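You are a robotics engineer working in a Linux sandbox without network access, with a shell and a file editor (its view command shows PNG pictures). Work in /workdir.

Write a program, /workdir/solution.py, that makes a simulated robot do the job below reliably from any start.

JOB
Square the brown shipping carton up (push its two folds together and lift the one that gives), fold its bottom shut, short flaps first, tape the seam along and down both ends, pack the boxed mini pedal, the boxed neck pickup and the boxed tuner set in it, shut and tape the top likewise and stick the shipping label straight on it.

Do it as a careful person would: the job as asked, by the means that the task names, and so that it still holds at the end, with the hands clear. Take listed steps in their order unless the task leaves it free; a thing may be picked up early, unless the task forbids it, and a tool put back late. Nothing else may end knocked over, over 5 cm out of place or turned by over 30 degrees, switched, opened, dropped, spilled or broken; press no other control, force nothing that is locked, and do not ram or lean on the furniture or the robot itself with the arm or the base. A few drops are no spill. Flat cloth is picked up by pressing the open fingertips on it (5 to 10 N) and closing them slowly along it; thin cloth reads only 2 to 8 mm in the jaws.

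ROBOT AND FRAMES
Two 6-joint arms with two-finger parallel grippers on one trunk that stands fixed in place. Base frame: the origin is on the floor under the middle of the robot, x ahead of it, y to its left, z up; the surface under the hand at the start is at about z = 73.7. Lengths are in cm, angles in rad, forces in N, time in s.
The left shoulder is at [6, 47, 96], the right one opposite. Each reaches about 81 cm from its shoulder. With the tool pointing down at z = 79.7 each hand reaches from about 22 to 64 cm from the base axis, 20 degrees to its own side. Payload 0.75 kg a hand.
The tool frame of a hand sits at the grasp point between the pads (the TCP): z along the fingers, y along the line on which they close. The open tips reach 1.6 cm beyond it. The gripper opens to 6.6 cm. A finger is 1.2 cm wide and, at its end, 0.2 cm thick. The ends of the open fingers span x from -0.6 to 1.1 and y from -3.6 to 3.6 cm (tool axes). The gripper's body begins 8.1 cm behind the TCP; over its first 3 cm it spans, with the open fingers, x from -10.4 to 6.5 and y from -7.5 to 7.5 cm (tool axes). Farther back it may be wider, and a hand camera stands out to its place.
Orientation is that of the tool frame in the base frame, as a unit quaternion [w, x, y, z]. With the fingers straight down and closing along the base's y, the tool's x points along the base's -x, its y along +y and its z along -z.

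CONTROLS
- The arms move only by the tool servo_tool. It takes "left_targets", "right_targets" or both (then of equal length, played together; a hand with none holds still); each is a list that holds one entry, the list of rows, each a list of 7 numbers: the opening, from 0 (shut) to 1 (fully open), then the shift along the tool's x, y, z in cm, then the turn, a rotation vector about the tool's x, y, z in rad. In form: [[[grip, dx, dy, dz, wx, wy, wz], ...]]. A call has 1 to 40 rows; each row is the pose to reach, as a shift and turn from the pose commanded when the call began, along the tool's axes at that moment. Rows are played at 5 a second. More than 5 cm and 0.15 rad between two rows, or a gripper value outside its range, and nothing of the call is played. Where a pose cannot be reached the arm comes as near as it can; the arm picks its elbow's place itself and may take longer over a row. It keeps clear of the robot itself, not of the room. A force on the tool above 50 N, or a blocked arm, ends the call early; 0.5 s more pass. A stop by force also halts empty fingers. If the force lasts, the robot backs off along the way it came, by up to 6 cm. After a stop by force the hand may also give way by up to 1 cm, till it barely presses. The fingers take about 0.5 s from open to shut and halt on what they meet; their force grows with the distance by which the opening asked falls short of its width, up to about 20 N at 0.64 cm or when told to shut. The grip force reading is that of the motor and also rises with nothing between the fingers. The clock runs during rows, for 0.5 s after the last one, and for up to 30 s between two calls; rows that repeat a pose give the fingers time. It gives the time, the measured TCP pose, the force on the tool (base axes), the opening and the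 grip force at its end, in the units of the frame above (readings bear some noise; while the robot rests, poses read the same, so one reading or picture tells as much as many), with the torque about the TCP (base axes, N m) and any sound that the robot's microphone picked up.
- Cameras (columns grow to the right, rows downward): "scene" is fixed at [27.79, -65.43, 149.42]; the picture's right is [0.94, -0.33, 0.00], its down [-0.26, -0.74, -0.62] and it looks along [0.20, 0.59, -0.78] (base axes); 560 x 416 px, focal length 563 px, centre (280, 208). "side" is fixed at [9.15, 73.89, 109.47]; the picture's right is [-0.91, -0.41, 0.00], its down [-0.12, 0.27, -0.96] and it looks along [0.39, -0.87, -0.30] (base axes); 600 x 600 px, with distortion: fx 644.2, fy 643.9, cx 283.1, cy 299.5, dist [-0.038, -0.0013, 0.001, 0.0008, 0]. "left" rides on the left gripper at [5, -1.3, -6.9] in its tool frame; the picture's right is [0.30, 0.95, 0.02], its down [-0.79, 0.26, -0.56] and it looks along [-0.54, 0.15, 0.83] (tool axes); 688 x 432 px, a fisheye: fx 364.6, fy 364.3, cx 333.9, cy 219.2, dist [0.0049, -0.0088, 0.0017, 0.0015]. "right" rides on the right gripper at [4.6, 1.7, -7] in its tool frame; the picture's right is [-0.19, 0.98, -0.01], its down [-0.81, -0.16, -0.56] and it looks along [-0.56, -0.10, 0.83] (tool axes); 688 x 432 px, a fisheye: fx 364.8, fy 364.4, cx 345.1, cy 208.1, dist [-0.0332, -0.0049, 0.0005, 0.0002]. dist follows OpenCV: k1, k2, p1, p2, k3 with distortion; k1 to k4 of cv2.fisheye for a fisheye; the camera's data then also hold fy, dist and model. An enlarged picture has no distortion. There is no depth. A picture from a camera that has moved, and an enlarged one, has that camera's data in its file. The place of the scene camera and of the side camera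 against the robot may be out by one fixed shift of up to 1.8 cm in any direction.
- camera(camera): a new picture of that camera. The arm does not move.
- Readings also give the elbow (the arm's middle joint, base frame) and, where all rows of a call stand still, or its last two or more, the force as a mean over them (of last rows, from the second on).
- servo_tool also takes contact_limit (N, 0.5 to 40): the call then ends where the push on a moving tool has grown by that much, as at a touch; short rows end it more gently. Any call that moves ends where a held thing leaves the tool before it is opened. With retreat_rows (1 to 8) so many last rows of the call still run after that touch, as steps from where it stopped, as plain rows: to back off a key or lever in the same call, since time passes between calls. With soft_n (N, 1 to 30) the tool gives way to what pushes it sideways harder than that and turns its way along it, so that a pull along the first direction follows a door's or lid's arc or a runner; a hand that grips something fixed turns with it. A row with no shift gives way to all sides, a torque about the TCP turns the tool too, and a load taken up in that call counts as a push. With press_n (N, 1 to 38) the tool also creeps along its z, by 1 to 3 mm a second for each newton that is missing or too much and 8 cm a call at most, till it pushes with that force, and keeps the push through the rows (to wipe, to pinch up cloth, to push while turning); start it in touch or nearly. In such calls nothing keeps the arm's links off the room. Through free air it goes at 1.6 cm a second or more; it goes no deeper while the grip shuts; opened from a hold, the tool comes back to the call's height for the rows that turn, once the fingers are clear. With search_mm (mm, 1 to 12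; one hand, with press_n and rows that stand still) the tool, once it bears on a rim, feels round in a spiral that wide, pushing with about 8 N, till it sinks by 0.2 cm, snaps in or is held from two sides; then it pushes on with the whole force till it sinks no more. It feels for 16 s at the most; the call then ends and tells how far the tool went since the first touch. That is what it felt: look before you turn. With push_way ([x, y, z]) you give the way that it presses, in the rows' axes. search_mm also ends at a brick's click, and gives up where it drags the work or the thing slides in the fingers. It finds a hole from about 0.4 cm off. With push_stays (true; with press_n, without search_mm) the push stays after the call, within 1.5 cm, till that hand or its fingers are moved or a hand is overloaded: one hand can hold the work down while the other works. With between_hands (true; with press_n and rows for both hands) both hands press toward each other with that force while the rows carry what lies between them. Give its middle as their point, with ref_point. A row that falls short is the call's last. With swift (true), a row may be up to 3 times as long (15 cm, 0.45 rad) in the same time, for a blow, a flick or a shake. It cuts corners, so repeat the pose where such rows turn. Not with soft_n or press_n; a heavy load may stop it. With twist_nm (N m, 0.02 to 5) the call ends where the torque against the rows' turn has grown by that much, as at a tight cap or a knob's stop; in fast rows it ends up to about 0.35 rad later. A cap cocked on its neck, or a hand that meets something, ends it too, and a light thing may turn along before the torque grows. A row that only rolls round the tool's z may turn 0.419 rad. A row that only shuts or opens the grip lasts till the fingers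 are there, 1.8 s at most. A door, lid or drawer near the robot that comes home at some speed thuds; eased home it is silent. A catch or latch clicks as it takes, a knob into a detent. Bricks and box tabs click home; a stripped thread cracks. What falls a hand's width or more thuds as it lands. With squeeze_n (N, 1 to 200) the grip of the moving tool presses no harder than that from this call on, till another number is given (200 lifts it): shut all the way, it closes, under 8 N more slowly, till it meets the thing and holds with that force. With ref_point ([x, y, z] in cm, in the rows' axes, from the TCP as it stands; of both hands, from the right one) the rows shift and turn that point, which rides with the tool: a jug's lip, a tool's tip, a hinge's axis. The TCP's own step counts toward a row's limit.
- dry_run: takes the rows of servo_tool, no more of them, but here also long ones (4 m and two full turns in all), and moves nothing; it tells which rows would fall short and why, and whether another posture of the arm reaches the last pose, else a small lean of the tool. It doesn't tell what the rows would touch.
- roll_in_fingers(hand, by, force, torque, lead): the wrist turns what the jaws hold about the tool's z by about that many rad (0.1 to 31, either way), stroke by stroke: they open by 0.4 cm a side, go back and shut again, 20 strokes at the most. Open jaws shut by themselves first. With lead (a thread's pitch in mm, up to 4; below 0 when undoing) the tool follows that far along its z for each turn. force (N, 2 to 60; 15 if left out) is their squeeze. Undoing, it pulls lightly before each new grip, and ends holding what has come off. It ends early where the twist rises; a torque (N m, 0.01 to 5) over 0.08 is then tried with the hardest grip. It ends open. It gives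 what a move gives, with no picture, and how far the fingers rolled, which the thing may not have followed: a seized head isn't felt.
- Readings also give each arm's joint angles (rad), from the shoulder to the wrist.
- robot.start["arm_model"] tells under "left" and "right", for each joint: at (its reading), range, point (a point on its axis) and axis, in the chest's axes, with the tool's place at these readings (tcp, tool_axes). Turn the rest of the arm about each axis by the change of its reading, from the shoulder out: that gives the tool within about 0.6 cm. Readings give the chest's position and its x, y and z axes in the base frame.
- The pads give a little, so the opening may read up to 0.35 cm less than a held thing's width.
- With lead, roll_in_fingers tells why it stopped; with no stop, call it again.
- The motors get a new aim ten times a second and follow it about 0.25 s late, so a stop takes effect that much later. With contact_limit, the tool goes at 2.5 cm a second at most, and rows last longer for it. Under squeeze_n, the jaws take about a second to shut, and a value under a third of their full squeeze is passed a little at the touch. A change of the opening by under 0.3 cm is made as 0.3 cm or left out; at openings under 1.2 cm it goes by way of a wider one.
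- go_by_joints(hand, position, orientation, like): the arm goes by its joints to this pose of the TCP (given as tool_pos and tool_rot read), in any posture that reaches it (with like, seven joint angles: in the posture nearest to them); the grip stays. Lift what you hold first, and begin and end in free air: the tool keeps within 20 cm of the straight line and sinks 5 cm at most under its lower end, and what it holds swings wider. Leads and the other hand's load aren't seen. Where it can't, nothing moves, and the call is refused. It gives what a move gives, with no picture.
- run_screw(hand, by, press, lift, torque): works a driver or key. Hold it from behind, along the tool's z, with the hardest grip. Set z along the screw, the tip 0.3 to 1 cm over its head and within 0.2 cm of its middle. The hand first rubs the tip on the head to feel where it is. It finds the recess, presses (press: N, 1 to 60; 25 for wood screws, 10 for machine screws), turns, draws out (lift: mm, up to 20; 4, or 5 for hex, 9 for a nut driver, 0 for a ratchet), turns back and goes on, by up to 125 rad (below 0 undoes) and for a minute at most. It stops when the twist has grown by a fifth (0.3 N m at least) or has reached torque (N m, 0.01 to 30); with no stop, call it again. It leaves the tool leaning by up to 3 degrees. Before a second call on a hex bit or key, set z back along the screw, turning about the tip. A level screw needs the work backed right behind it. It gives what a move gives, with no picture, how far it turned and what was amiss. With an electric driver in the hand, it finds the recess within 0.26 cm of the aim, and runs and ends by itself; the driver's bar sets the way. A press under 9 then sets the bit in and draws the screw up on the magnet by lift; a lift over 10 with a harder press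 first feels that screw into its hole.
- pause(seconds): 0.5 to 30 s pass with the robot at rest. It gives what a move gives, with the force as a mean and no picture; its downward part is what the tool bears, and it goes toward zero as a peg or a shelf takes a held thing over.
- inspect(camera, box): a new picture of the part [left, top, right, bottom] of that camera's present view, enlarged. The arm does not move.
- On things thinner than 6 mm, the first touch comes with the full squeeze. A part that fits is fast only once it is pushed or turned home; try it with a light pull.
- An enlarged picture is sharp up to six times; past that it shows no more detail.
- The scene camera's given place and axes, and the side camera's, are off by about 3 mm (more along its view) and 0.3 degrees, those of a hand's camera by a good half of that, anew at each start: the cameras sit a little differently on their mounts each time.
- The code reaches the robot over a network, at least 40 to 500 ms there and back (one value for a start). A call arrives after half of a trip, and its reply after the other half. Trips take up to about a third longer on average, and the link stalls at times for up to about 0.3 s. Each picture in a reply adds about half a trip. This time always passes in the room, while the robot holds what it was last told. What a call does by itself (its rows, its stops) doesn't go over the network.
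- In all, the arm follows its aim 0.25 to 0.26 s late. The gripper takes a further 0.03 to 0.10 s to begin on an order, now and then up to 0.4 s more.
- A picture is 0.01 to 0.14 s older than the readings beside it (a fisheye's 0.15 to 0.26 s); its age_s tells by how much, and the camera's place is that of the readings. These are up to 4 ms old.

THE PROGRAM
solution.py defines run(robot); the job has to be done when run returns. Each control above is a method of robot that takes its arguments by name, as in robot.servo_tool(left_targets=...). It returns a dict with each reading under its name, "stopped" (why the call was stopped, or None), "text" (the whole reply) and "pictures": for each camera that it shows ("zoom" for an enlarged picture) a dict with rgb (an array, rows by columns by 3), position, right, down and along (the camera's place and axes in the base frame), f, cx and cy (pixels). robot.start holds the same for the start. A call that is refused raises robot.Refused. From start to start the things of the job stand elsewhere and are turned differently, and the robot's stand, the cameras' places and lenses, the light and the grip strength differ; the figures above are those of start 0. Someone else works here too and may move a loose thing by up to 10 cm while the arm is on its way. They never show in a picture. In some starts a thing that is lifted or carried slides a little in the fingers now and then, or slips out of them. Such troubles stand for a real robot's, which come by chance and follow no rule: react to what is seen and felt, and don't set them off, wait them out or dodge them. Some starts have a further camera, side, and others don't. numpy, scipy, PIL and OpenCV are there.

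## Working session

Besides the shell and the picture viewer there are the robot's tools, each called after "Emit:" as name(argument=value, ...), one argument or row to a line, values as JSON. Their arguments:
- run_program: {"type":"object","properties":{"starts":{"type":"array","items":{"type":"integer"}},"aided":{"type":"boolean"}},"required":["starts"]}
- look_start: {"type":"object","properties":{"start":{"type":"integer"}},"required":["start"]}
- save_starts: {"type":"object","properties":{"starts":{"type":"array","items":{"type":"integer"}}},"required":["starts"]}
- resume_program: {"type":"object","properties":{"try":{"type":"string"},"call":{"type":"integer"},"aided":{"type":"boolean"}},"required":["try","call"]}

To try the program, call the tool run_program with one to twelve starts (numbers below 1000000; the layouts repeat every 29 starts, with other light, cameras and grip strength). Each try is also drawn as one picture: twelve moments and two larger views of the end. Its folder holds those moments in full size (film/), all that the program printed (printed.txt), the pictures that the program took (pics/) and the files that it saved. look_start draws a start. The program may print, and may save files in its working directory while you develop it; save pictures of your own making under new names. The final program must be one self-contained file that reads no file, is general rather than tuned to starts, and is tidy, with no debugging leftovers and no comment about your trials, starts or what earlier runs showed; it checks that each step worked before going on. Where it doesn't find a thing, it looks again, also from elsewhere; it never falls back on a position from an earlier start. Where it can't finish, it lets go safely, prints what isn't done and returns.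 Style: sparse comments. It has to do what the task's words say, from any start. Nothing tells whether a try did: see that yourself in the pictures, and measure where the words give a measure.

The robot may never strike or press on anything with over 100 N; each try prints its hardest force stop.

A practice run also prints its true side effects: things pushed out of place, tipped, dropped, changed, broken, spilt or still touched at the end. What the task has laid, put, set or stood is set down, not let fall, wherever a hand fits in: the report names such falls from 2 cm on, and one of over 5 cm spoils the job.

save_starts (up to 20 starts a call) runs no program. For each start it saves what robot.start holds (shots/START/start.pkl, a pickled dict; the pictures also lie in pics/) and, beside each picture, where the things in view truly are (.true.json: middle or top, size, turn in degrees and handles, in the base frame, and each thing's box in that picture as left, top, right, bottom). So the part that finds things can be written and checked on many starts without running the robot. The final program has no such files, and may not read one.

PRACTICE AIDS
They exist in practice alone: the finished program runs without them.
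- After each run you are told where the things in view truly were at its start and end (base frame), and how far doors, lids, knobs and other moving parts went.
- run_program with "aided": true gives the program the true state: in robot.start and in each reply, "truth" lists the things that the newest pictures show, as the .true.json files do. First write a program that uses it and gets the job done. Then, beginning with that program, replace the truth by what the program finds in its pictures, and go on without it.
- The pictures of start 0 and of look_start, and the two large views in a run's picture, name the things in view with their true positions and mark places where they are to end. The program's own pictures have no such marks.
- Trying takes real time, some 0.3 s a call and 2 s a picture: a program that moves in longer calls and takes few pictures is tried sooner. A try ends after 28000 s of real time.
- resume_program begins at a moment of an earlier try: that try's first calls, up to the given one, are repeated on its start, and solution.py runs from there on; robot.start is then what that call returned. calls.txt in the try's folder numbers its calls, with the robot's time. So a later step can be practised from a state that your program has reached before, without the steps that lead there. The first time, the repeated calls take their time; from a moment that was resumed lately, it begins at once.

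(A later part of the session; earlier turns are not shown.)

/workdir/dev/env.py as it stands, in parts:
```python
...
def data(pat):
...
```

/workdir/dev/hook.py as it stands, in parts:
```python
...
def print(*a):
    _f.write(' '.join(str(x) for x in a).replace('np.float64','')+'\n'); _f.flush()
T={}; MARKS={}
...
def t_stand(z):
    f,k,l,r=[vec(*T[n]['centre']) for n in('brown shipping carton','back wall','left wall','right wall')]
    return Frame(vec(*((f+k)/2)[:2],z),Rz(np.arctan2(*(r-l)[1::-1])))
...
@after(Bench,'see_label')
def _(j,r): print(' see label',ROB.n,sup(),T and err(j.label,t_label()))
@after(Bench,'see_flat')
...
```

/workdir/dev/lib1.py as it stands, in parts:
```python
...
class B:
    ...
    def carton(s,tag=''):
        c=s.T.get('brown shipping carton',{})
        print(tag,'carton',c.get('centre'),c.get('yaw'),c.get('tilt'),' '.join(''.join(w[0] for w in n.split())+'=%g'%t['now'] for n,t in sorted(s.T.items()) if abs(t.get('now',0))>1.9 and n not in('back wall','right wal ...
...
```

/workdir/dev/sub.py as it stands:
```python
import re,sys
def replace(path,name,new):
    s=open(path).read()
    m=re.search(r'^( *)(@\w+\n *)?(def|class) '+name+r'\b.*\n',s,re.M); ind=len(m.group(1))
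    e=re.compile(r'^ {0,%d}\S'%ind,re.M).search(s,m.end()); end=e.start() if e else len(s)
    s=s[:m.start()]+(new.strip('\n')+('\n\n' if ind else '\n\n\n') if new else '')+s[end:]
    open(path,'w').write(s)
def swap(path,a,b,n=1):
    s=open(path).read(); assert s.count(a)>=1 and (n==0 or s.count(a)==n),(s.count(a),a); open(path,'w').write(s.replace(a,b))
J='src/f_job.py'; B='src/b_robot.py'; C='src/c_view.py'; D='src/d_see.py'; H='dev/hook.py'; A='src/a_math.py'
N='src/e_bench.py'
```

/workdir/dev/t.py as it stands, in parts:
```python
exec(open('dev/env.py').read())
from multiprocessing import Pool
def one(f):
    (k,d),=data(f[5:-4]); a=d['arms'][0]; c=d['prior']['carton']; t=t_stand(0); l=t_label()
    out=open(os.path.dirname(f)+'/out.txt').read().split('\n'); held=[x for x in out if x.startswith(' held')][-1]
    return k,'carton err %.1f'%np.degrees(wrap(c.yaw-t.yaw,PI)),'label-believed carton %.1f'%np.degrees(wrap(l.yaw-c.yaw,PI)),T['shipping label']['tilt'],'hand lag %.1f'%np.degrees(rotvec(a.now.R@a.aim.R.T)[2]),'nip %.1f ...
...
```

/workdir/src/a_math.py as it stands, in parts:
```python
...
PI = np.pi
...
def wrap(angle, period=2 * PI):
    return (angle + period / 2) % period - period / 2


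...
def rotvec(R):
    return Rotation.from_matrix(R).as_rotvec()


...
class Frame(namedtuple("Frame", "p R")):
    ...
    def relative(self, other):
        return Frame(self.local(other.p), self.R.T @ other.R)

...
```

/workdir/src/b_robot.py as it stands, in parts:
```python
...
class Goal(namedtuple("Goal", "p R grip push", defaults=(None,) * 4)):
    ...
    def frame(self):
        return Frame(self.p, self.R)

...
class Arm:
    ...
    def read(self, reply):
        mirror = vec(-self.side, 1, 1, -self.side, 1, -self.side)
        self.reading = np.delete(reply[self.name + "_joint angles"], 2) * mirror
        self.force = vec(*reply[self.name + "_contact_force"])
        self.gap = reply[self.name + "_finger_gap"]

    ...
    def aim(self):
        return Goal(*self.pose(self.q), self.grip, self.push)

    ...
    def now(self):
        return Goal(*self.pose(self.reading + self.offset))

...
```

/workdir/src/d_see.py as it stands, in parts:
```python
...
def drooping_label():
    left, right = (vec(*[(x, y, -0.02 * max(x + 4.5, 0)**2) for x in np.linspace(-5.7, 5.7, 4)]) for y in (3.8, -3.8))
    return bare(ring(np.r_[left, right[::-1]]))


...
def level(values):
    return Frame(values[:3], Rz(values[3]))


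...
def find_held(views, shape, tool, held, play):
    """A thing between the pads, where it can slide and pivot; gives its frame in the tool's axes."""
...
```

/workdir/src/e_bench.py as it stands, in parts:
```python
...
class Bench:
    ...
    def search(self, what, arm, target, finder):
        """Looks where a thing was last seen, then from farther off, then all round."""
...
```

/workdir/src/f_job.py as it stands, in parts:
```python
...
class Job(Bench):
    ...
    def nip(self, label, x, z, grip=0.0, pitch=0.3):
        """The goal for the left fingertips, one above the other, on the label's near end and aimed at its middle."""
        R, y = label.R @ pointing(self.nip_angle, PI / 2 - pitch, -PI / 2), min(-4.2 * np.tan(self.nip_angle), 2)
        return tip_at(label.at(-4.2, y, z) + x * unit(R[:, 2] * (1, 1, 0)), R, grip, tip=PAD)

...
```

View /workdir/m.png

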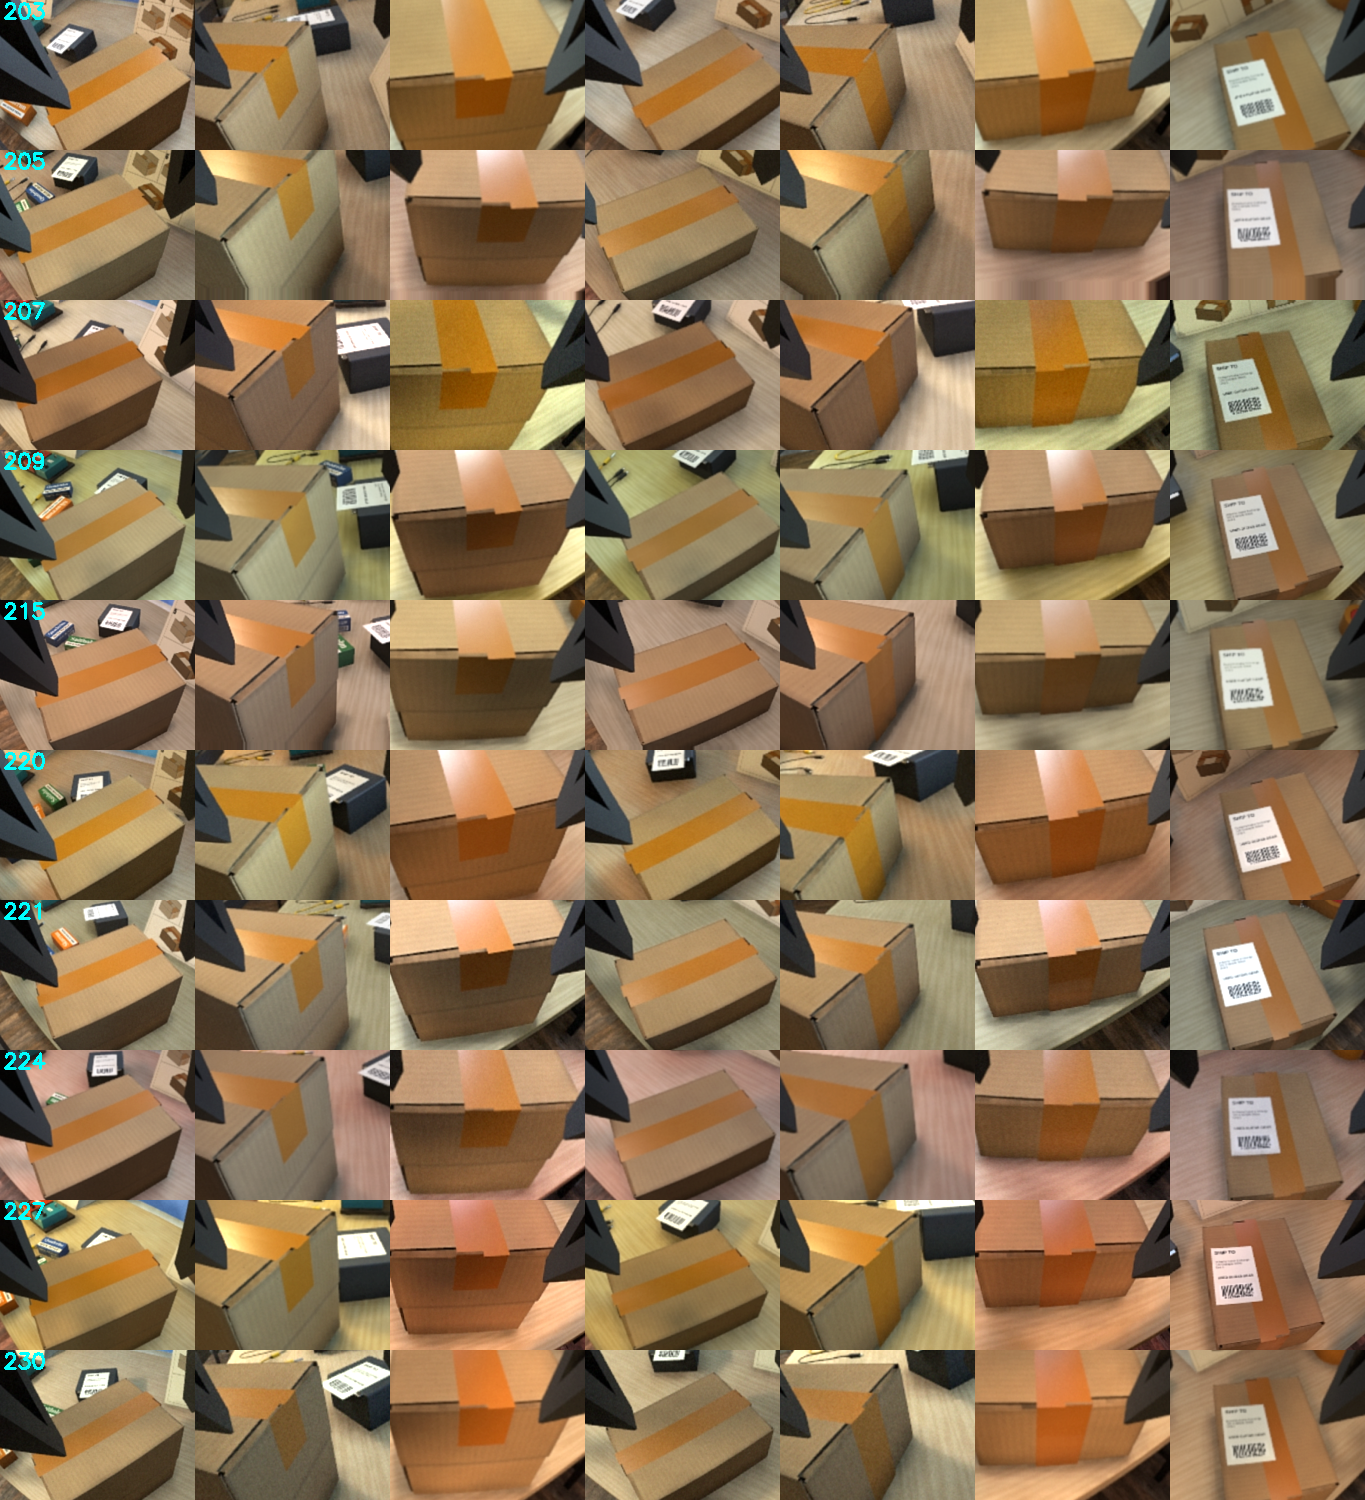

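```bash
cd /workdir && cat > /tmp/b.py <<'E'
exec(open('dev/env.py').read())
import re
rows=[]
for name,d in data('122*/*heldlabel 14[0-9]*/*heldlabel 15[157]*/*heldlabel'):
    run=name.split()[0]; txt=open('runs/'+run.replace('s','_start')+'/out.txt').read()
    m=re.search(r'^label .*\] (\S+)',txt,re.M)
    if not m or 'CLIP' in txt[txt.rfind('see label'):]: continue
    j=Job.__new__(Job); j.left,j.right=j.arms=d['arms']; j.table=d['table']
    for k,v in d['prior'].items(): setattr(j,k,v)
    z=j.carton.R.T@j.left.aim.R[:,2]; j.nip_angle=np.arctan2(z[1],z[0])
    held=j.nip(level(np.zeros(4)),0,0,pitch=0).frame.relative(level(np.zeros(4)))
    s=find_held(d['views'],drooping_label(),j.left.now.frame,held,0.05)
    slip=s.frame.relative(held)
    try: ce=np.degrees(wrap(j.carton.yaw-t_stand(j.table).yaw,PI))
    except KeyError: ce=np.nan
    off=1.15*(int(run[:3])>=150)
    e=float(m.group(1))-off
    rows.append((j.nip_angle,int(run.split('s')[1])%29,e,ce,e-ce,*np.degrees(rotvec(slip.R)),*slip.p[:2],np.degrees(rotvec(j.left.now.R@j.left.aim.R.T))[2]))
r=np.array(sorted(rows)); np.save('/tmp/r.npy',r); print(r.round(1))
E
python3 /tmp/b.py
```

```text
[[-0.8 17.  -2.1  0.1 -2.2 -1.2 -2.3  2.8  0.1 -0.5 -0.2]
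 [-0.8 17.  -2.5  0.4 -2.9 -1.7 -2.8 -0.5 -0.1 -0.4 -0. ]
 [-0.7 24.  -0.6 -0.2 -0.5 -1.7 -2.1  0.4 -0.1 -0.5  0.3]
 [-0.7 24.   2.2  1.2  1.1 -2.9 -2.3  0.9 -0.1 -0.1  0. ]
 [-0.6 27.  -3.  -0.1 -2.9 -1.3 -2.6  0.3  0.  -0.6 -0.3]
 [-0.6  4.  -0.9 -0.1 -0.8 -1.9 -2.2  3.  -0.3 -0.2  0.2]
 [-0.6 21.  -1.8 -0.3 -1.6 -2.1 -2.8 -0.8  0.1 -0.4 -0.1]
 [-0.3 25.  -2.8  0.1 -2.9 -0.9 -2.6  1.4  0.3 -0.2 -0.2]
 [-0.3 12.  -3.5  0.1 -3.6 -1.8 -2.3  1.4  0.5 -0.4 -0.5]
 [-0.3 12.  -2.4  0.  -2.4 -1.8 -2.   2.3  0.4 -0.6 -0.3]
 [-0.2  3.  -1.1 -0.1 -1.  -1.4 -2.4  1.4  0.  -0.1  0.1]
 [-0.2  6.  -1.4 -0.2 -1.2 -1.  -2.5  0.1  0.2 -0.  -0.4]
 [-0.2  3.  -2.4  0.2 -2.6 -1.6 -2.7  0.3  0.  -0.1 -0.1]
 [-0.1 13.  -2.2  0.3 -2.5 -1.  -2.3  0.1  0.2 -0.1 -0.2]
 [-0.1  9.  -1.5 -0.1 -1.4 -0.8 -2.3  1.7  0.2 -0.2 -0.2]
 [-0.1 13.  -3.2 -0.1 -3.1 -2.1 -2.4  1.6  0.   0.1 -0.2]
 [-0.1  2.  -1.3 -0.6 -0.7 -1.2 -2.8 -0.2  0.1  0.  -0.2]
 [-0.  15.  -1.4  0.1 -1.5 -1.1 -1.6  0.7  0.1 -0.4 -0.1]
 [-0.   8.   0.5 -0.2  0.7 -0.4 -2.2  1.7  0.2 -0.2 -0. ]
 [-0.  28.  -1.3  0.3 -1.7 -1.1 -1.7 -0.3  0.1 -0.2 -0.1]
 [-0.  14.   0.   0.3 -0.3 -1.1 -2.1  1.1  0.2 -0.2 -0.2]
 [-0.  16.   0.3  0.1  0.2 -1.3 -1.5  0.   0.3  0.1 -0.2]
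 [-0.  15.  -2.   0.  -2.  -1.3 -1.5  0.7 -0.1 -0.2 -0.3]
 [-0.   0.  -1.7 -0.1 -1.6 -0.4 -2.6  1.   0.2 -0.  -0.1]
 [-0.   0.  -0.2  0.5 -0.7 -1.3 -2.6  1.4 -0.1 -0.1  0.2]
 [-0.   7.  -1.5 -0.1 -1.4 -1.1 -2.1  1.2  0.  -0.  -0.2]
 [ 0.  10.  -0.7 -0.1 -0.6 -0.5 -1.5  0.7  0.  -0.1 -0. ]
 [ 0.   8.   0.2  0.   0.2 -0.9 -1.8  0.7  0.2 -0.4 -0.1]
 [ 0.   5.  -0.2 -0.  -0.2 -0.9 -2.2 -1.   0.2 -0.3 -0.3]
 [ 0.  11.  -0.2 -0.4  0.2 -1.1 -1.7  1.5  0.3 -0.4 -0.2]
 [ 0.   1.  -0.8 -0.1 -0.7 -0.  -2.2  0.9  0.4 -0.   0. ]
 [ 0.   7.  -2.3 -0.  -2.3 -0.7 -2.2  0.4  0.2 -0.3 -0.2]
 [ 0.  10.   0.5  0.   0.5  0.  -1.4  0.1  0.4  0.  -0.4]
 [ 0.  14.  -1.4 -0.2 -1.2 -0.4 -2.3  0.8  0.2 -0.2 -0.6]
 [ 0.  19.  -1.9  0.1 -2.  -0.6 -2.4  0.9  0.  -0.3 -0.4]
 [ 0.1 26.  -0.1 -0.1 -0.1 -1.7 -2.   0.3 -0.   0.1 -0.2]]
```

```bash
cd /workdir && for s in 215 221; do ls runs/158_start$s | head; cat runs/158_start$s/printed.txt; grep -n 'go_by_joints' runs/158_start$s/calls.txt; grep -v -E '^[0-9]+ [0-9.]+ s [a-z_]+$' runs/158_start$s/calls.txt | head -5; done; ls runs/158_start215/pics | sed -n '60,66p'
```

```text
calls.txt
film
film.png
pics
printed.txt
solution.py
Setback: a thing slipped out of the fingers
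Setback: a thing slipped out of the fingers
1:1 0.8 s go_by_joints
2:2 1.7 s go_by_joints
353:353 717.5 s go_by_joints
354:354 718.3 s go_by_joints
375:375 750.1 s go_by_joints
376:376 751.0 s go_by_joints
calls.txt
film
film.png
pics
printed.txt
solution.py
Setback: a thing slipped out of the fingers
1:1 0.8 s go_by_joints
2:2 1.7 s go_by_joints
39:39 74.0 s go_by_joints
40:40 74.9 s go_by_joints
093_right.png
095_left.json
095_left.png
096_right.json
096_right.png
106_left.json
106_left.png
```

```bash
cd /workdir && cat > dev/around.py <<'E'
import sys,glob,cv2,numpy as np
rows=[]
for a in sys.argv[1:]:
    run,n=a.split(':'); n=int(n)
    F=sorted(glob.glob('runs/%s/pics/*.png'%run.replace('s','_start')),key=lambda f:int(f.split('/')[-1].split('_')[0])); K=[int(f.split('/')[-1].split('_')[0]) for f in F]
    i=np.searchsorted(K,n); ims=[]
    for k in (i-2,i-1,i,i+4):
        im=cv2.resize(cv2.imread(F[k])[::-1,::-1],(320,200),interpolation=cv2.INTER_AREA).copy(); cv2.putText(im,run+' '+F[k].split('/')[-1][:-4],(3,18),0,.6,(255,255,0),2); ims.append(im)
    rows.append(np.hstack(ims))
cv2.imwrite('m.png',np.vstack(rows))
E
python3 dev/around.py 158s215:353 158s215:375 158s221:39
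```

```text
(no output)
```

View /workdir/m.png

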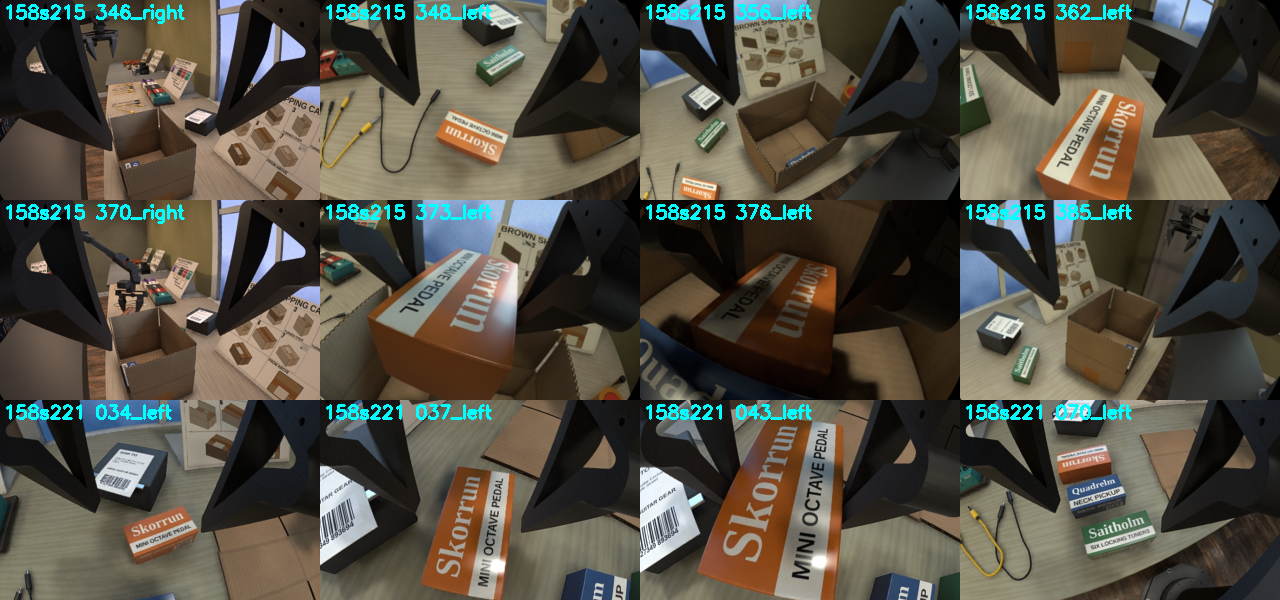

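```bash
cd /workdir && python3 - <<'E'
exec(open('dev/sub.py').read())
swap('dev/around.py',"K=[int(f.split('/')[-1].split('_')[0]) for f in F]","K=[int(l.split()[0]) for l in open('runs/%s/calls.txt'%run.replace('s','_start')) if 'camera' in l]; F=F[-len(K):]")
swap('dev/around.py',"F[k].split('/')[-1][:-4]","str(K[k])")
E
python3 dev/around.py 158s215:353 158s215:375 158s221:39
```

```text
(no output)
```

View /workdir/m.png

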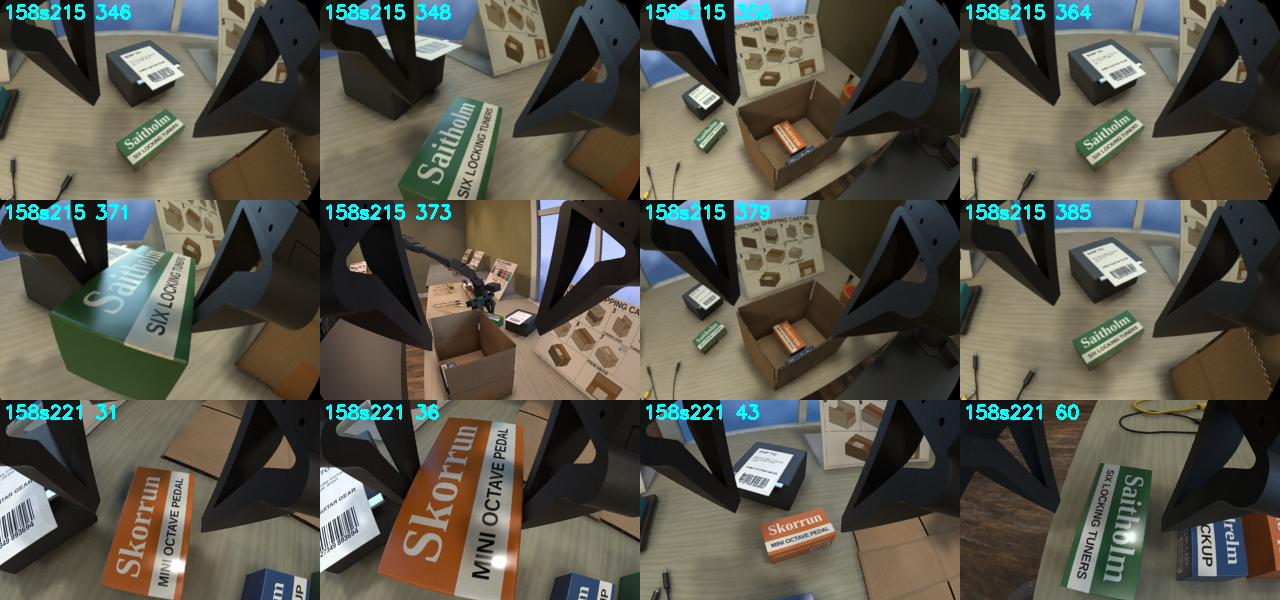

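Emit:
run_program(
  starts=[204,206,208,210,211,212,213,214,216,217,218,219],
)

```text
start 204: the program ran to its end; ended at 1278 s after 560 calls; force stops 0; side effects: none; picture: runs/159_start204/film.png
truly, at the start (base frame, cm): brown shipping carton middle [47.1, -8.9, 73.9], turned -94.0 degrees; boxed mini pedal middle [36.4, 24.6, 75.8], turned 64.0 degrees; brown shipping carton inside top [42.6, -8.6, 82.6], turned -94.0 degrees; boxed neck pickup middle [46.5, 20.8, 75.5], turned -5.0 degrees; boxed tuner set middle [43.4, 9.6, 75.6], turned -107.0 degrees; shipping label middle [65.6, 14.4, 81.3], turned -94.0 degrees; brown shipping carton left bottom flap middle [38.3, -4.8, 74.6], turned to 0.0 degrees (shut 90.0, open 0.0); brown shipping carton front bottom flap middle [37.7, -8.3, 73.9], turned to 0.0 degrees (shut 90.0, open 0.0); power lead middle [38.7, 34.9, 74.0]; brown shipping carton left wall middle [47.3, -5.4, 74.6], turned to 2.0 degrees (shut 90.0, open 0.0); brown shipping carton back bottom flap middle [36.6, -25.2, 74.9], turned to 0.0 degrees (shut 90.0, open 0.0); power plug middle [49.6, 32.9, 74.3], turned -85.0 degrees; power plug middle [47.6, 35.9, 74.3], turned -111.0 degrees; brown shipping carton right bottom flap middle [36.7, -28.8, 74.2], turned to -0.0 degrees (shut 90.0, open 0.0); brown shipping carton back wall middle [45.9, -25.8, 74.9], turned to 178.0 degrees (shut 90.0, open 0.0); brown shipping carton left top flap middle [56.3, -6.0, 74.6], turned to 0.0 degrees (shut 90.0, open 0.0)
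truly, at the end (base frame, cm): brown shipping carton middle [38.5, -15.2, 79.0], turned 156.0 degrees; boxed mini pedal middle [42.9, -4.5, 76.2], turned -114.0 degrees; brown shipping carton inside top [42.0, -7.3, 74.5], turned 156.0 degrees; boxed neck pickup middle [39.3, -12.5, 76.3], turned -24.0 degrees; boxed tuner set middle [42.7, -5.0, 80.2], turned 66.0 degrees; shipping label middle [43.4, -3.6, 84.3], turned -113.0 degrees; power lead middle [38.7, 34.9, 74.0]; brown shipping carton front top flap middle [40.2, -11.2, 84.0], turned to 90.2 degrees (shut 90.0, open 0.0); power plug middle [47.6, 35.9, 74.3], turned -111.0 degrees; patch lead middle [39.4, 49.7, 74.1]; power plug middle [49.6, 32.9, 74.3], turned -85.0 degrees; patch plug middle [48.5, 42.9, 74.4], turned -111.0 degrees; brown shipping carton left top flap middle [48.8, -10.5, 83.7], turned to 90.0 degrees (shut 90.0, open 0.0); brown shipping carton right top flap middle [34.6, -3.8, 83.7], turned to 90.0 degrees (shut 90.0, open 0.0); red tape gun middle [47.9, -53.4, 76.6], turned -4.0 degrees; brown shipping carton back top flap middle [43.2, -3.0, 84.0], turned to 90.3 degrees (shut 90.0, open 0.0)
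truly, parts that move: brown shipping carton left bottom flap turns from 90 (shut) to 0 (open) degrees: 0 at the start, 0 to 150.3 on the way, 89.7 at the end; brown shipping carton front bottom flap turns from 90 (shut) to 0 (open) degrees: 0 at the start, -0.5 to 90.3 on the way, 90 at the end; brown shipping carton left wall turns from 90 (shut) to 0 (open) degrees: 2 at the start, 2 to 135 on the way, 87.8 at the end; brown shipping carton back bottom flap turns from 90 (shut) to 0 (open) degrees: 0 at the start, 0 to 90.3 on the way, 90 at the end; brown shipping carton right bottom flap turns from 90 (shut) to 0 (open) degrees: -0 at the start, -0 to 148 on the way, 89.7 at the end; brown shipping carton back wall turns from 90 (shut) to 0 (open) degrees: 178 at the start, 45 to 178 on the way, 92.2 at the end; brown shipping carton left top flap turns from 90 (shut) to 0 (open) degrees: 0 at the start, 0 to 149.1 on the way, 90 at the end; brown shipping carton right wall turns from 90 (shut) to 0 (open) degrees: 2 at the start, 2 to 135 on the way, 87.8 at the end

start 206: the program ran to its end; ended at 1479 s after 583 calls; force stops 0; side effects: none; picture: runs/159_start206/film.png
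truly, at the start (base frame, cm): brown shipping carton middle [32.7, -7.9, 74.5], turned -90.0 degrees; boxed mini pedal middle [46.7, 23.7, 76.4], turned 76.0 degrees; brown shipping carton inside top [28.2, -7.9, 83.2], turned -90.0 degrees; boxed neck pickup middle [30.2, 18.5, 76.1], turned -103.0 degrees; boxed tuner set middle [38.3, 25.1, 76.2], turned -98.0 degrees; shipping label middle [59.7, 22.0, 81.8], turned -62.0 degrees; brown shipping carton left wall middle [32.7, -4.4, 75.2], turned to 2.0 degrees (shut 90.0, open 0.0); brown shipping carton left top flap middle [41.7, -4.4, 75.2], turned to 0.0 degrees (shut 90.0, open 0.0); brown shipping carton front top flap middle [42.1, -7.9, 74.5], turned to 0.0 degrees (shut 90.0, open 0.0); brown shipping carton left bottom flap middle [23.7, -4.4, 75.2], turned to 0.0 degrees (shut 90.0, open 0.0); brown shipping carton front bottom flap middle [23.3, -7.9, 74.5], turned to 0.0 degrees (shut 90.0, open 0.0); brown shipping carton back wall middle [32.6, -24.9, 75.5], turned to 178.0 degrees (shut 90.0, open 0.0); brown shipping carton back top flap middle [42.0, -24.9, 75.5], turned to 0.0 degrees (shut 90.0, open 0.0); brown shipping carton back bottom flap middle [23.2, -24.9, 75.5], turned to 0.0 degrees (shut 90.0, open 0.0); power plug middle [46.8, 33.1, 74.9], turned -111.0 degrees; power lead middle [36.9, 37.0, 74.6]
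truly, at the end (base frame, cm): brown shipping carton middle [38.5, -13.7, 79.5], turned 157.0 degrees; boxed mini pedal middle [42.9, -2.9, 76.8], turned 67.0 degrees; brown shipping carton inside top [41.9, -5.7, 75.1], turned 157.0 degrees; boxed neck pickup middle [39.6, -11.1, 76.8], turned -23.0 degrees; boxed tuner set middle [42.6, -3.7, 80.8], turned 67.0 degrees; shipping label middle [43.1, -1.7, 84.9], turned -114.0 degrees; power lead middle [36.9, 37.0, 74.6]; red tape gun middle [43.4, -46.8, 77.2], turned 65.0 degrees; brown shipping carton front top flap middle [40.2, -9.7, 84.6], turned to 90.2 degrees (shut 90.0, open 0.0); patch lead middle [33.4, 46.6, 74.7]; power plug middle [46.8, 33.1, 74.9], turned -111.0 degrees; power plug middle [47.1, 40.7, 74.9], turned -71.0 degrees; patch plug middle [43.8, 48.7, 75.0], turned -68.0 degrees; brown shipping carton left top flap middle [48.8, -8.8, 84.2], turned to 90.0 degrees (shut 90.0, open 0.0); brown shipping carton right top flap middle [34.5, -2.3, 84.2], turned to 90.0 degrees (shut 90.0, open 0.0); brown shipping carton back top flap middle [43.1, -1.4, 84.6], turned to 90.3 degrees (shut 90.0, open 0.0)
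truly, parts that move: brown shipping carton left wall turns from 90 (shut) to 0 (open) degrees: 2 at the start, 2 to 135 on the way, 87.8 at the end; brown shipping carton left top flap turns from 90 (shut) to 0 (open) degrees: 0 at the start, 0 to 148.5 on the way, 90 at the end; brown shipping carton front top flap turns from 90 (shut) to 0 (open) degrees: 0 at the start, -3.4 to 90.3 on the way, 90.2 at the end; brown shipping carton left bottom flap turns from 90 (shut) to 0 (open) degrees: 0 at the start, 0 to 149.1 on the way, 89.7 at the end; brown shipping carton front bottom flap turns from 90 (shut) to 0 (open) degrees: 0 at the start, -0.5 to 90.3 on the way, 90 at the end; brown shipping carton back wall turns from 90 (shut) to 0 (open) degrees: 178 at the start, 45 to 178 on the way, 92.2 at the end; brown shipping carton back top flap turns from 90 (shut) to 0 (open) degrees: 0 at the start, -0.6 to 90.3 on the way, 90.3 at the end; brown shipping carton back bottom flap turns from 90 (shut) to 0 (open) degrees: 0 at the start, 0 to 90.3 on the way, 90 at the end

start 208: the program ran to its end; ended at 1185 s after 567 calls; force stops 0; side effects: none; picture: runs/159_start208/film.png
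truly, at the start (base frame, cm): brown shipping carton middle [44.2, -4.5, 73.7], turned -84.0 degrees; boxed mini pedal middle [27.8, 12.7, 75.6], turned 100.0 degrees; brown shipping carton inside top [39.8, -5.0, 82.3], turned -84.0 degrees; boxed neck pickup middle [36.8, 19.0, 75.3], turned -87.0 degrees; boxed tuner set middle [44.1, 14.5, 75.4], turned -96.0 degrees; shipping label middle [58.5, 21.7, 81.0], turned -84.0 degrees; brown shipping carton front bottom flap middle [34.9, -5.5, 73.7], turned to 0.0 degrees (shut 90.0, open 0.0); brown shipping carton left bottom flap middle [34.9, -2.0, 74.3], turned to 0.0 degrees (shut 90.0, open 0.0); brown shipping carton back bottom flap middle [36.7, -22.4, 74.6], turned to 0.0 degrees (shut 90.0, open 0.0); brown shipping carton left wall middle [43.8, -1.0, 74.3], turned to 2.0 degrees (shut 90.0, open 0.0); brown shipping carton back wall middle [46.1, -21.4, 74.6], turned to 178.0 degrees (shut 90.0, open 0.0); brown shipping carton right bottom flap middle [37.5, -25.9, 74.0], turned to -0.0 degrees (shut 90.0, open 0.0); brown shipping carton right wall middle [46.4, -24.9, 74.0], turned to 2.0 degrees (shut 90.0, open 0.0); brown shipping carton left top flap middle [52.8, 0.0, 74.3], turned to 0.0 degrees (shut 90.0, open 0.0); brown shipping carton front top flap middle [53.5, -3.5, 73.7], turned to 0.0 degrees (shut 90.0, open 0.0); brown shipping carton back top flap middle [55.4, -20.4, 74.6], turned to 0.0 degrees (shut 90.0, open 0.0)
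truly, at the end (base frame, cm): brown shipping carton middle [38.1, -14.1, 78.7], turned 153.0 degrees; boxed mini pedal middle [43.0, -3.5, 75.9], turned -116.0 degrees; brown shipping carton inside top [42.0, -6.3, 74.3], turned 153.0 degrees; boxed neck pickup middle [38.8, -11.4, 76.0], turned -27.0 degrees; boxed tuner set middle [42.7, -4.2, 79.9], turned -116.0 degrees; shipping label middle [43.7, -2.7, 84.0], turned -116.0 degrees; power lead middle [34.5, 37.5, 74.1]; power plug middle [39.0, 40.0, 74.0], turned -103.0 degrees; brown shipping carton front top flap middle [40.0, -10.2, 83.8], turned to 90.2 degrees (shut 90.0, open 0.0); patch plug middle [37.6, 45.1, 74.1], turned -132.0 degrees; power plug middle [46.0, 42.2, 74.1], turned -85.0 degrees; patch lead middle [32.0, 54.3, 73.8]; brown shipping carton left top flap middle [48.6, -9.8, 83.4], turned to 90.0 degrees (shut 90.0, open 0.0); patch plug middle [42.6, 51.9, 74.1], turned -122.0 degrees; brown shipping carton right top flap middle [34.7, -2.5, 83.4], turned to 90.0 degrees (shut 90.0, open 0.0); red tape gun middle [53.2, -47.3, 76.4], turned 31.0 degrees
truly, parts that move: brown shipping carton front bottom flap turns from 90 (shut) to 0 (open) degrees: 0 at the start, -1.1 to 90.3 on the way, 90 at the end; brown shipping carton left bottom flap turns from 90 (shut) to 0 (open) degrees: 0 at the start, 0 to 149.7 on the way, 89.7 at the end; brown shipping carton back bottom flap turns from 90 (shut) to 0 (open) degrees: 0 at the start, 0 to 90.3 on the way, 90 at the end; brown shipping carton left wall turns from 90 (shut) to 0 (open) degrees: 2 at the start, 2 to 135 on the way, 87.8 at the end; brown shipping carton back wall turns from 90 (shut) to 0 (open) degrees: 178 at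 the start, 45 to 178 on the way, 92.2 at the end; brown shipping carton right bottom flap turns from 90 (shut) to 0 (open) degrees: -0 at the start, -0 to 148.9 on the way, 89.7 at the end; brown shipping carton right wall turns from 90 (shut) to 0 (open) degrees: 2 at the start, 2 to 135 on the way, 87.8 at the end; brown shipping carton left top flap turns from 90 (shut) to 0 (open) degrees: 0 at the start, 0 to 149.1 on the way, 90 at the end
Setback: the mini pedal is not where it was

start 210: the program ran to its end; ended at 1831 s after 711 calls; force stops 0; side effects: none; picture: runs/159_start210/film.png
truly, at the start (base frame, cm): brown shipping carton middle [42.2, 1.3, 74.8], turned -84.0 degrees; boxed mini pedal middle [37.8, 21.4, 76.8], turned 126.0 degrees; brown shipping carton inside top [37.8, 0.9, 83.5], turned -84.0 degrees; boxed neck pickup middle [39.3, 31.8, 76.5], turned -31.0 degrees; boxed tuner set middle [27.2, 24.8, 76.6], turned 110.0 degrees; shipping label middle [56.7, 27.4, 82.2], turned -84.0 degrees; power plug middle [44.3, 41.1, 75.3], turned -102.0 degrees; brown shipping carton front bottom flap middle [32.9, 0.4, 74.8], turned to 0.0 degrees (shut 90.0, open 0.0); brown shipping carton left bottom flap middle [32.9, 3.9, 75.5], turned to 0.0 degrees (shut 90.0, open 0.0); power plug middle [37.6, 42.2, 75.2], turned -120.0 degrees; brown shipping carton back bottom flap middle [34.5, -16.5, 75.8], turned to 0.0 degrees (shut 90.0, open 0.0); label feeder middle [59.3, 27.6, 78.4], turned -84.0 degrees; power lead middle [32.0, 40.4, 75.1]; brown shipping carton right bottom flap middle [35.2, -19.9, 75.1], turned to -0.0 degrees (shut 90.0, open 0.0); brown shipping carton left wall middle [41.9, 4.8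, 75.5], turned to 2.0 degrees (shut 90.0, open 0.0); brown shipping carton back wall middle [43.9, -15.6, 75.8], turned to 178.0 degrees (shut 90.0, open 0.0)
truly, at the end (base frame, cm): brown shipping carton middle [38.4, -14.5, 79.9], turned 156.0 degrees; boxed mini pedal middle [42.9, -3.6, 77.1], turned -115.0 degrees; brown shipping carton inside top [42.0, -6.6, 75.4], turned 156.0 degrees; boxed neck pickup middle [39.1, -11.7, 77.2], turned -24.0 degrees; boxed tuner set middle [42.8, -4.3, 81.1], turned -114.0 degrees; shipping label middle [56.7, 27.4, 82.2], turned -84.0 degrees; brown shipping carton front top flap middle [39.8, -11.4, 87.6], turned to 51.7 degrees (shut 90.0, open 0.0); power lead middle [32.0, 40.4, 75.1]; power plug middle [37.6, 42.2, 75.2], turned -120.0 degrees; power plug middle [44.3, 41.1, 75.3], turned -102.0 degrees; patch lead middle [25.7, 52.5, 75.0]; patch plug middle [37.1, 52.5, 75.3], turned -75.0 degrees; brown shipping carton left top flap middle [48.8, -9.8, 84.6], turned to 89.1 degrees (shut 90.0, open 0.0); brown shipping carton right top flap middle [34.6, -3.0, 84.5], turned to 90.5 degrees (shut 90.0, open 0.0); brown shipping carton back top flap middle [43.7, -1.2, 88.0], turned to 45.8 degrees (shut 90.0, open 0.0); brown shipping carton front bottom flap middle [40.2, -10.5, 74.8], turned to 90.0 degrees (shut 90.0, open 0.0)
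truly, parts that move: brown shipping carton front bottom flap turns from 90 (shut) to 0 (open) degrees: 0 at the start, -1.2 to 90.3 on the way, 90 at the end; brown shipping carton left bottom flap turns from 90 (shut) to 0 (open) degrees: 0 at the start, 0 to 149.7 on the way, 89.7 at the end; brown shipping carton back bottom flap turns from 90 (shut) to 0 (open) degrees: 0 at the start, 0 to 90.3 on the way, 90 at the end; brown shipping carton right bottom flap turns from 90 (shut) to 0 (open) degrees: -0 at the start, -0 to 149.5 on the way, 89.7 at the end; brown shipping carton left wall turns from 90 (shut) to 0 (open) degrees: 2 at the start, 2 to 135 on the way, 87.8 at the end; brown shipping carton back wall turns from 90 (shut) to 0 (open) degrees: 178 at the start, 45 to 178 on the way, 92.2 at the end; brown shipping carton right wall turns from 90 (shut) to 0 (open) degrees: 2 at the start, 2 to 135 on the way, 87.8 at the end; brown shipping carton back top flap turns from 90 (shut) to 0 (open) degrees: 0 at the start, -1.3 to 80.9 on the way, 45.8 at the end
Setback: a thing slipped out of the fingers
Setback: a finger landed on the tuner set
Setback: a finger landed on the tuner set
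Setback: a thing slipped out of the fingers
Setback: a finger landed on the tape gun
Setback: a finger landed on the tape gun
Setback: a finger landed on the tape gun
Setback: a finger landed on the tape gun
Setback: a finger landed on the tape gun
Setback: a finger landed on the tape gun
Setback: a finger landed on the tape gun
Setback: the fingers felt nothing
Setback: a finger landed on the tape gun
Setback: a finger landed on the tape gun
Setback: the fingers felt nothing
Setback: a finger landed on the tape gun
Setback: a finger landed on the tape gun
Setback: the fingers felt nothing
Setback: the fingers felt nothing
Gave up, because the fingers felt nothing. Not done: taping the top, sticking the label on

start 211: the program ran to its end; ended at 1139 s after 551 calls; force stops 0; side effects: none; picture: runs/159_start211/film.png
truly, at the start (base frame, cm): brown shipping carton middle [47.6, -3.3, 74.4], turned -81.0 degrees; boxed mini pedal middle [52.1, 23.0, 76.3], turned 90.0 degrees; brown shipping carton inside top [43.2, -4.0, 83.1], turned -81.0 degrees; boxed neck pickup middle [34.0, 18.7, 76.0], turned 83.0 degrees; boxed tuner set middle [42.0, 21.9, 76.1], turned -90.0 degrees; shipping label middle [61.6, 31.5, 81.7], turned -68.0 degrees; power plug middle [45.9, 38.4, 74.8], turned -71.0 degrees; label feeder middle [64.0, 32.5, 78.0], turned -68.0 degrees; power lead middle [39.6, 41.5, 74.5]; power plug middle [51.9, 47.8, 74.8], turned -68.0 degrees; brown shipping carton left bottom flap middle [38.1, -1.2, 75.1], turned to 0.0 degrees (shut 90.0, open 0.0); brown shipping carton front bottom flap middle [38.3, -4.8, 74.4], turned to 0.0 degrees (shut 90.0, open 0.0); patch plug middle [43.2, 53.9, 74.9], turned -99.0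 degrees; brown shipping carton left wall middle [47.0, 0.2, 75.1], turned to 2.0 degrees (shut 90.0, open 0.0); brown shipping carton back bottom flap middle [41.0, -21.5, 75.4], turned to 0.0 degrees (shut 90.0, open 0.0); brown shipping carton left top flap middle [55.9, 1.6, 75.1], turned to 0.0 degrees (shut 90.0, open 0.0)
truly, at the end (base frame, cm): brown shipping carton middle [38.1, -13.6, 79.4], turned 156.0 degrees; boxed mini pedal middle [42.5, -3.1, 76.7], turned 66.0 degrees; brown shipping carton inside top [41.6, -5.7, 75.0], turned 156.0 degrees; boxed neck pickup middle [39.0, -11.0, 76.7], turned 156.0 degrees; boxed tuner set middle [42.4, -3.7, 80.7], turned 67.0 degrees; shipping label middle [42.9, -1.8, 84.7], turned -114.0 degrees; power lead middle [39.6, 41.5, 74.5]; brown shipping carton front top flap middle [39.8, -9.7, 84.5], turned to 90.2 degrees (shut 90.0, open 0.0); power plug middle [45.9, 38.4, 74.8], turned -71.0 degrees; brown shipping carton left top flap middle [48.4, -8.9, 84.1], turned to 90.0 degrees (shut 90.0, open 0.0); patch plug middle [43.2, 53.9, 74.9], turned -99.0 degrees; brown shipping carton right top flap middle [34.2, -2.2, 84.1], turned to 90.0 degrees (shut 90.0, open 0.0); patch lead middle [33.0, 57.3, 74.6]; power plug middle [51.9, 47.8, 74.8], turned -68.0 degrees; brown shipping carton back top flap middle [42.8, -1.4, 84.5], turned to 90.3 degrees (shut 90.0, open 0.0); brown shipping carton front bottom flap middle [39.8, -9.7, 74.4], turned to 90.0 degrees (shut 90.0, open 0.0)
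truly, parts that move: brown shipping carton left bottom flap turns from 90 (shut) to 0 (open) degrees: 0 at the start, 0 to 148.4 on the way, 89.7 at the end; brown shipping carton front bottom flap turns from 90 (shut) to 0 (open) degrees: 0 at the start, -1.2 to 90.3 on the way, 90 at the end; brown shipping carton left wall turns from 90 (shut) to 0 (open) degrees: 2 at the start, 2 to 135 on the way, 87.8 at the end; brown shipping carton back bottom flap turns from 90 (shut) to 0 (open) degrees: 0 at the start, 0 to 90.3 on the way, 90 at the end; brown shipping carton left top flap turns from 90 (shut) to 0 (open) degrees: 0 at the start, 0 to 149.4 on the way, 90 at the end; brown shipping carton right bottom flap turns from 90 (shut) to 0 (open) degrees: -0 at the start, -0 to 149.4 on the way, 89.7 at the end; brown shipping carton back wall turns from 90 (shut) to 0 (open) degrees: 178 at the start, 45 to 178 on the way, 92.2 at the end; brown shipping carton right wall turns from 90 (shut) to 0 (open) degrees: 2 at the start, 2 to 135 on the way, 87.8 at the end
Setback: a thing slipped out of the fingers

start 212: the program ran to its end; ended at 1067 s after 546 calls; force stops 0; side effects: none; picture: runs/159_start212/film.png
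truly, at the start (base frame, cm): brown shipping carton middle [43.3, -12.1, 74.6], turned -93.0 degrees; boxed mini pedal middle [49.6, 19.7, 76.5], turned -105.0 degrees; brown shipping carton inside top [38.9, -11.8, 83.3], turned -93.0 degrees; boxed neck pickup middle [33.3, 21.6, 76.2], turned 2.0 degrees; boxed tuner set middle [33.4, 6.3, 76.3], turned -88.0 degrees; shipping label middle [61.5, 11.6, 81.9], turned -93.0 degrees; power lead middle [36.0, 33.5, 74.7]; power plug middle [45.9, 33.7, 75.0], turned -65.0 degrees; brown shipping carton left bottom flap middle [34.5, -8.1, 75.3], turned to 0.0 degrees (shut 90.0, open 0.0); brown shipping carton left wall middle [43.5, -8.5, 75.3], turned to 2.0 degrees (shut 90.0, open 0.0); label feeder middle [64.1, 11.5, 78.2], turned -93.0 degrees; power plug middle [45.6, 37.6, 75.0], turned -102.0 degrees; brown shipping carton left top flap middle [52.5, -9.0, 75.3], turned to 0.0 degrees (shut 90.0, open 0.0); brown shipping carton front bottom flap middle [33.9, -11.6, 74.6], turned to 0.0 degrees (shut 90.0, open 0.0); brown shipping carton front top flap middle [52.7, -12.5, 74.6], turned to 0.0 degrees (shut 90.0, open 0.0); brown shipping carton back bottom flap middle [33.1, -28.6, 75.6], turned to 0.0 degrees (shut 90.0, open 0.0)
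truly, at the end (base frame, cm): brown shipping carton middle [38.0, -14.0, 79.7], turned 156.0 degrees; boxed mini pedal middle [42.7, -3.4, 76.9], turned 66.0 degrees; brown shipping carton inside top [41.5, -6.1, 75.2], turned 156.0 degrees; boxed neck pickup middle [39.1, -11.5, 76.9], turned 156.0 degrees; boxed tuner set middle [42.4, -4.3, 80.9], turned 66.0 degrees; shipping label middle [42.9, -2.3, 84.9], turned -113.0 degrees; power lead middle [36.0, 33.5, 74.7]; brown shipping carton front top flap middle [39.7, -10.1, 84.7], turned to 90.2 degrees (shut 90.0, open 0.0); power plug middle [45.9, 33.7, 75.0], turned -65.0 degrees; power plug middle [45.6, 37.6, 75.0], turned -102.0 degrees; patch plug middle [42.2, 45.3, 75.1], turned -169.0 degrees; brown shipping carton left top flap middle [48.4, -9.3, 84.3], turned to 90.0 degrees (shut 90.0, open 0.0); brown shipping carton right top flap middle [34.1, -2.6, 84.3], turned to 90.0 degrees (shut 90.0, open 0.0); red tape gun middle [44.2, -54.2, 77.3], turned -4.0 degrees; patch plug middle [50.7, 47.7, 75.1], turned -153.0 degrees; patch lead middle [43.2, 56.1, 74.8]
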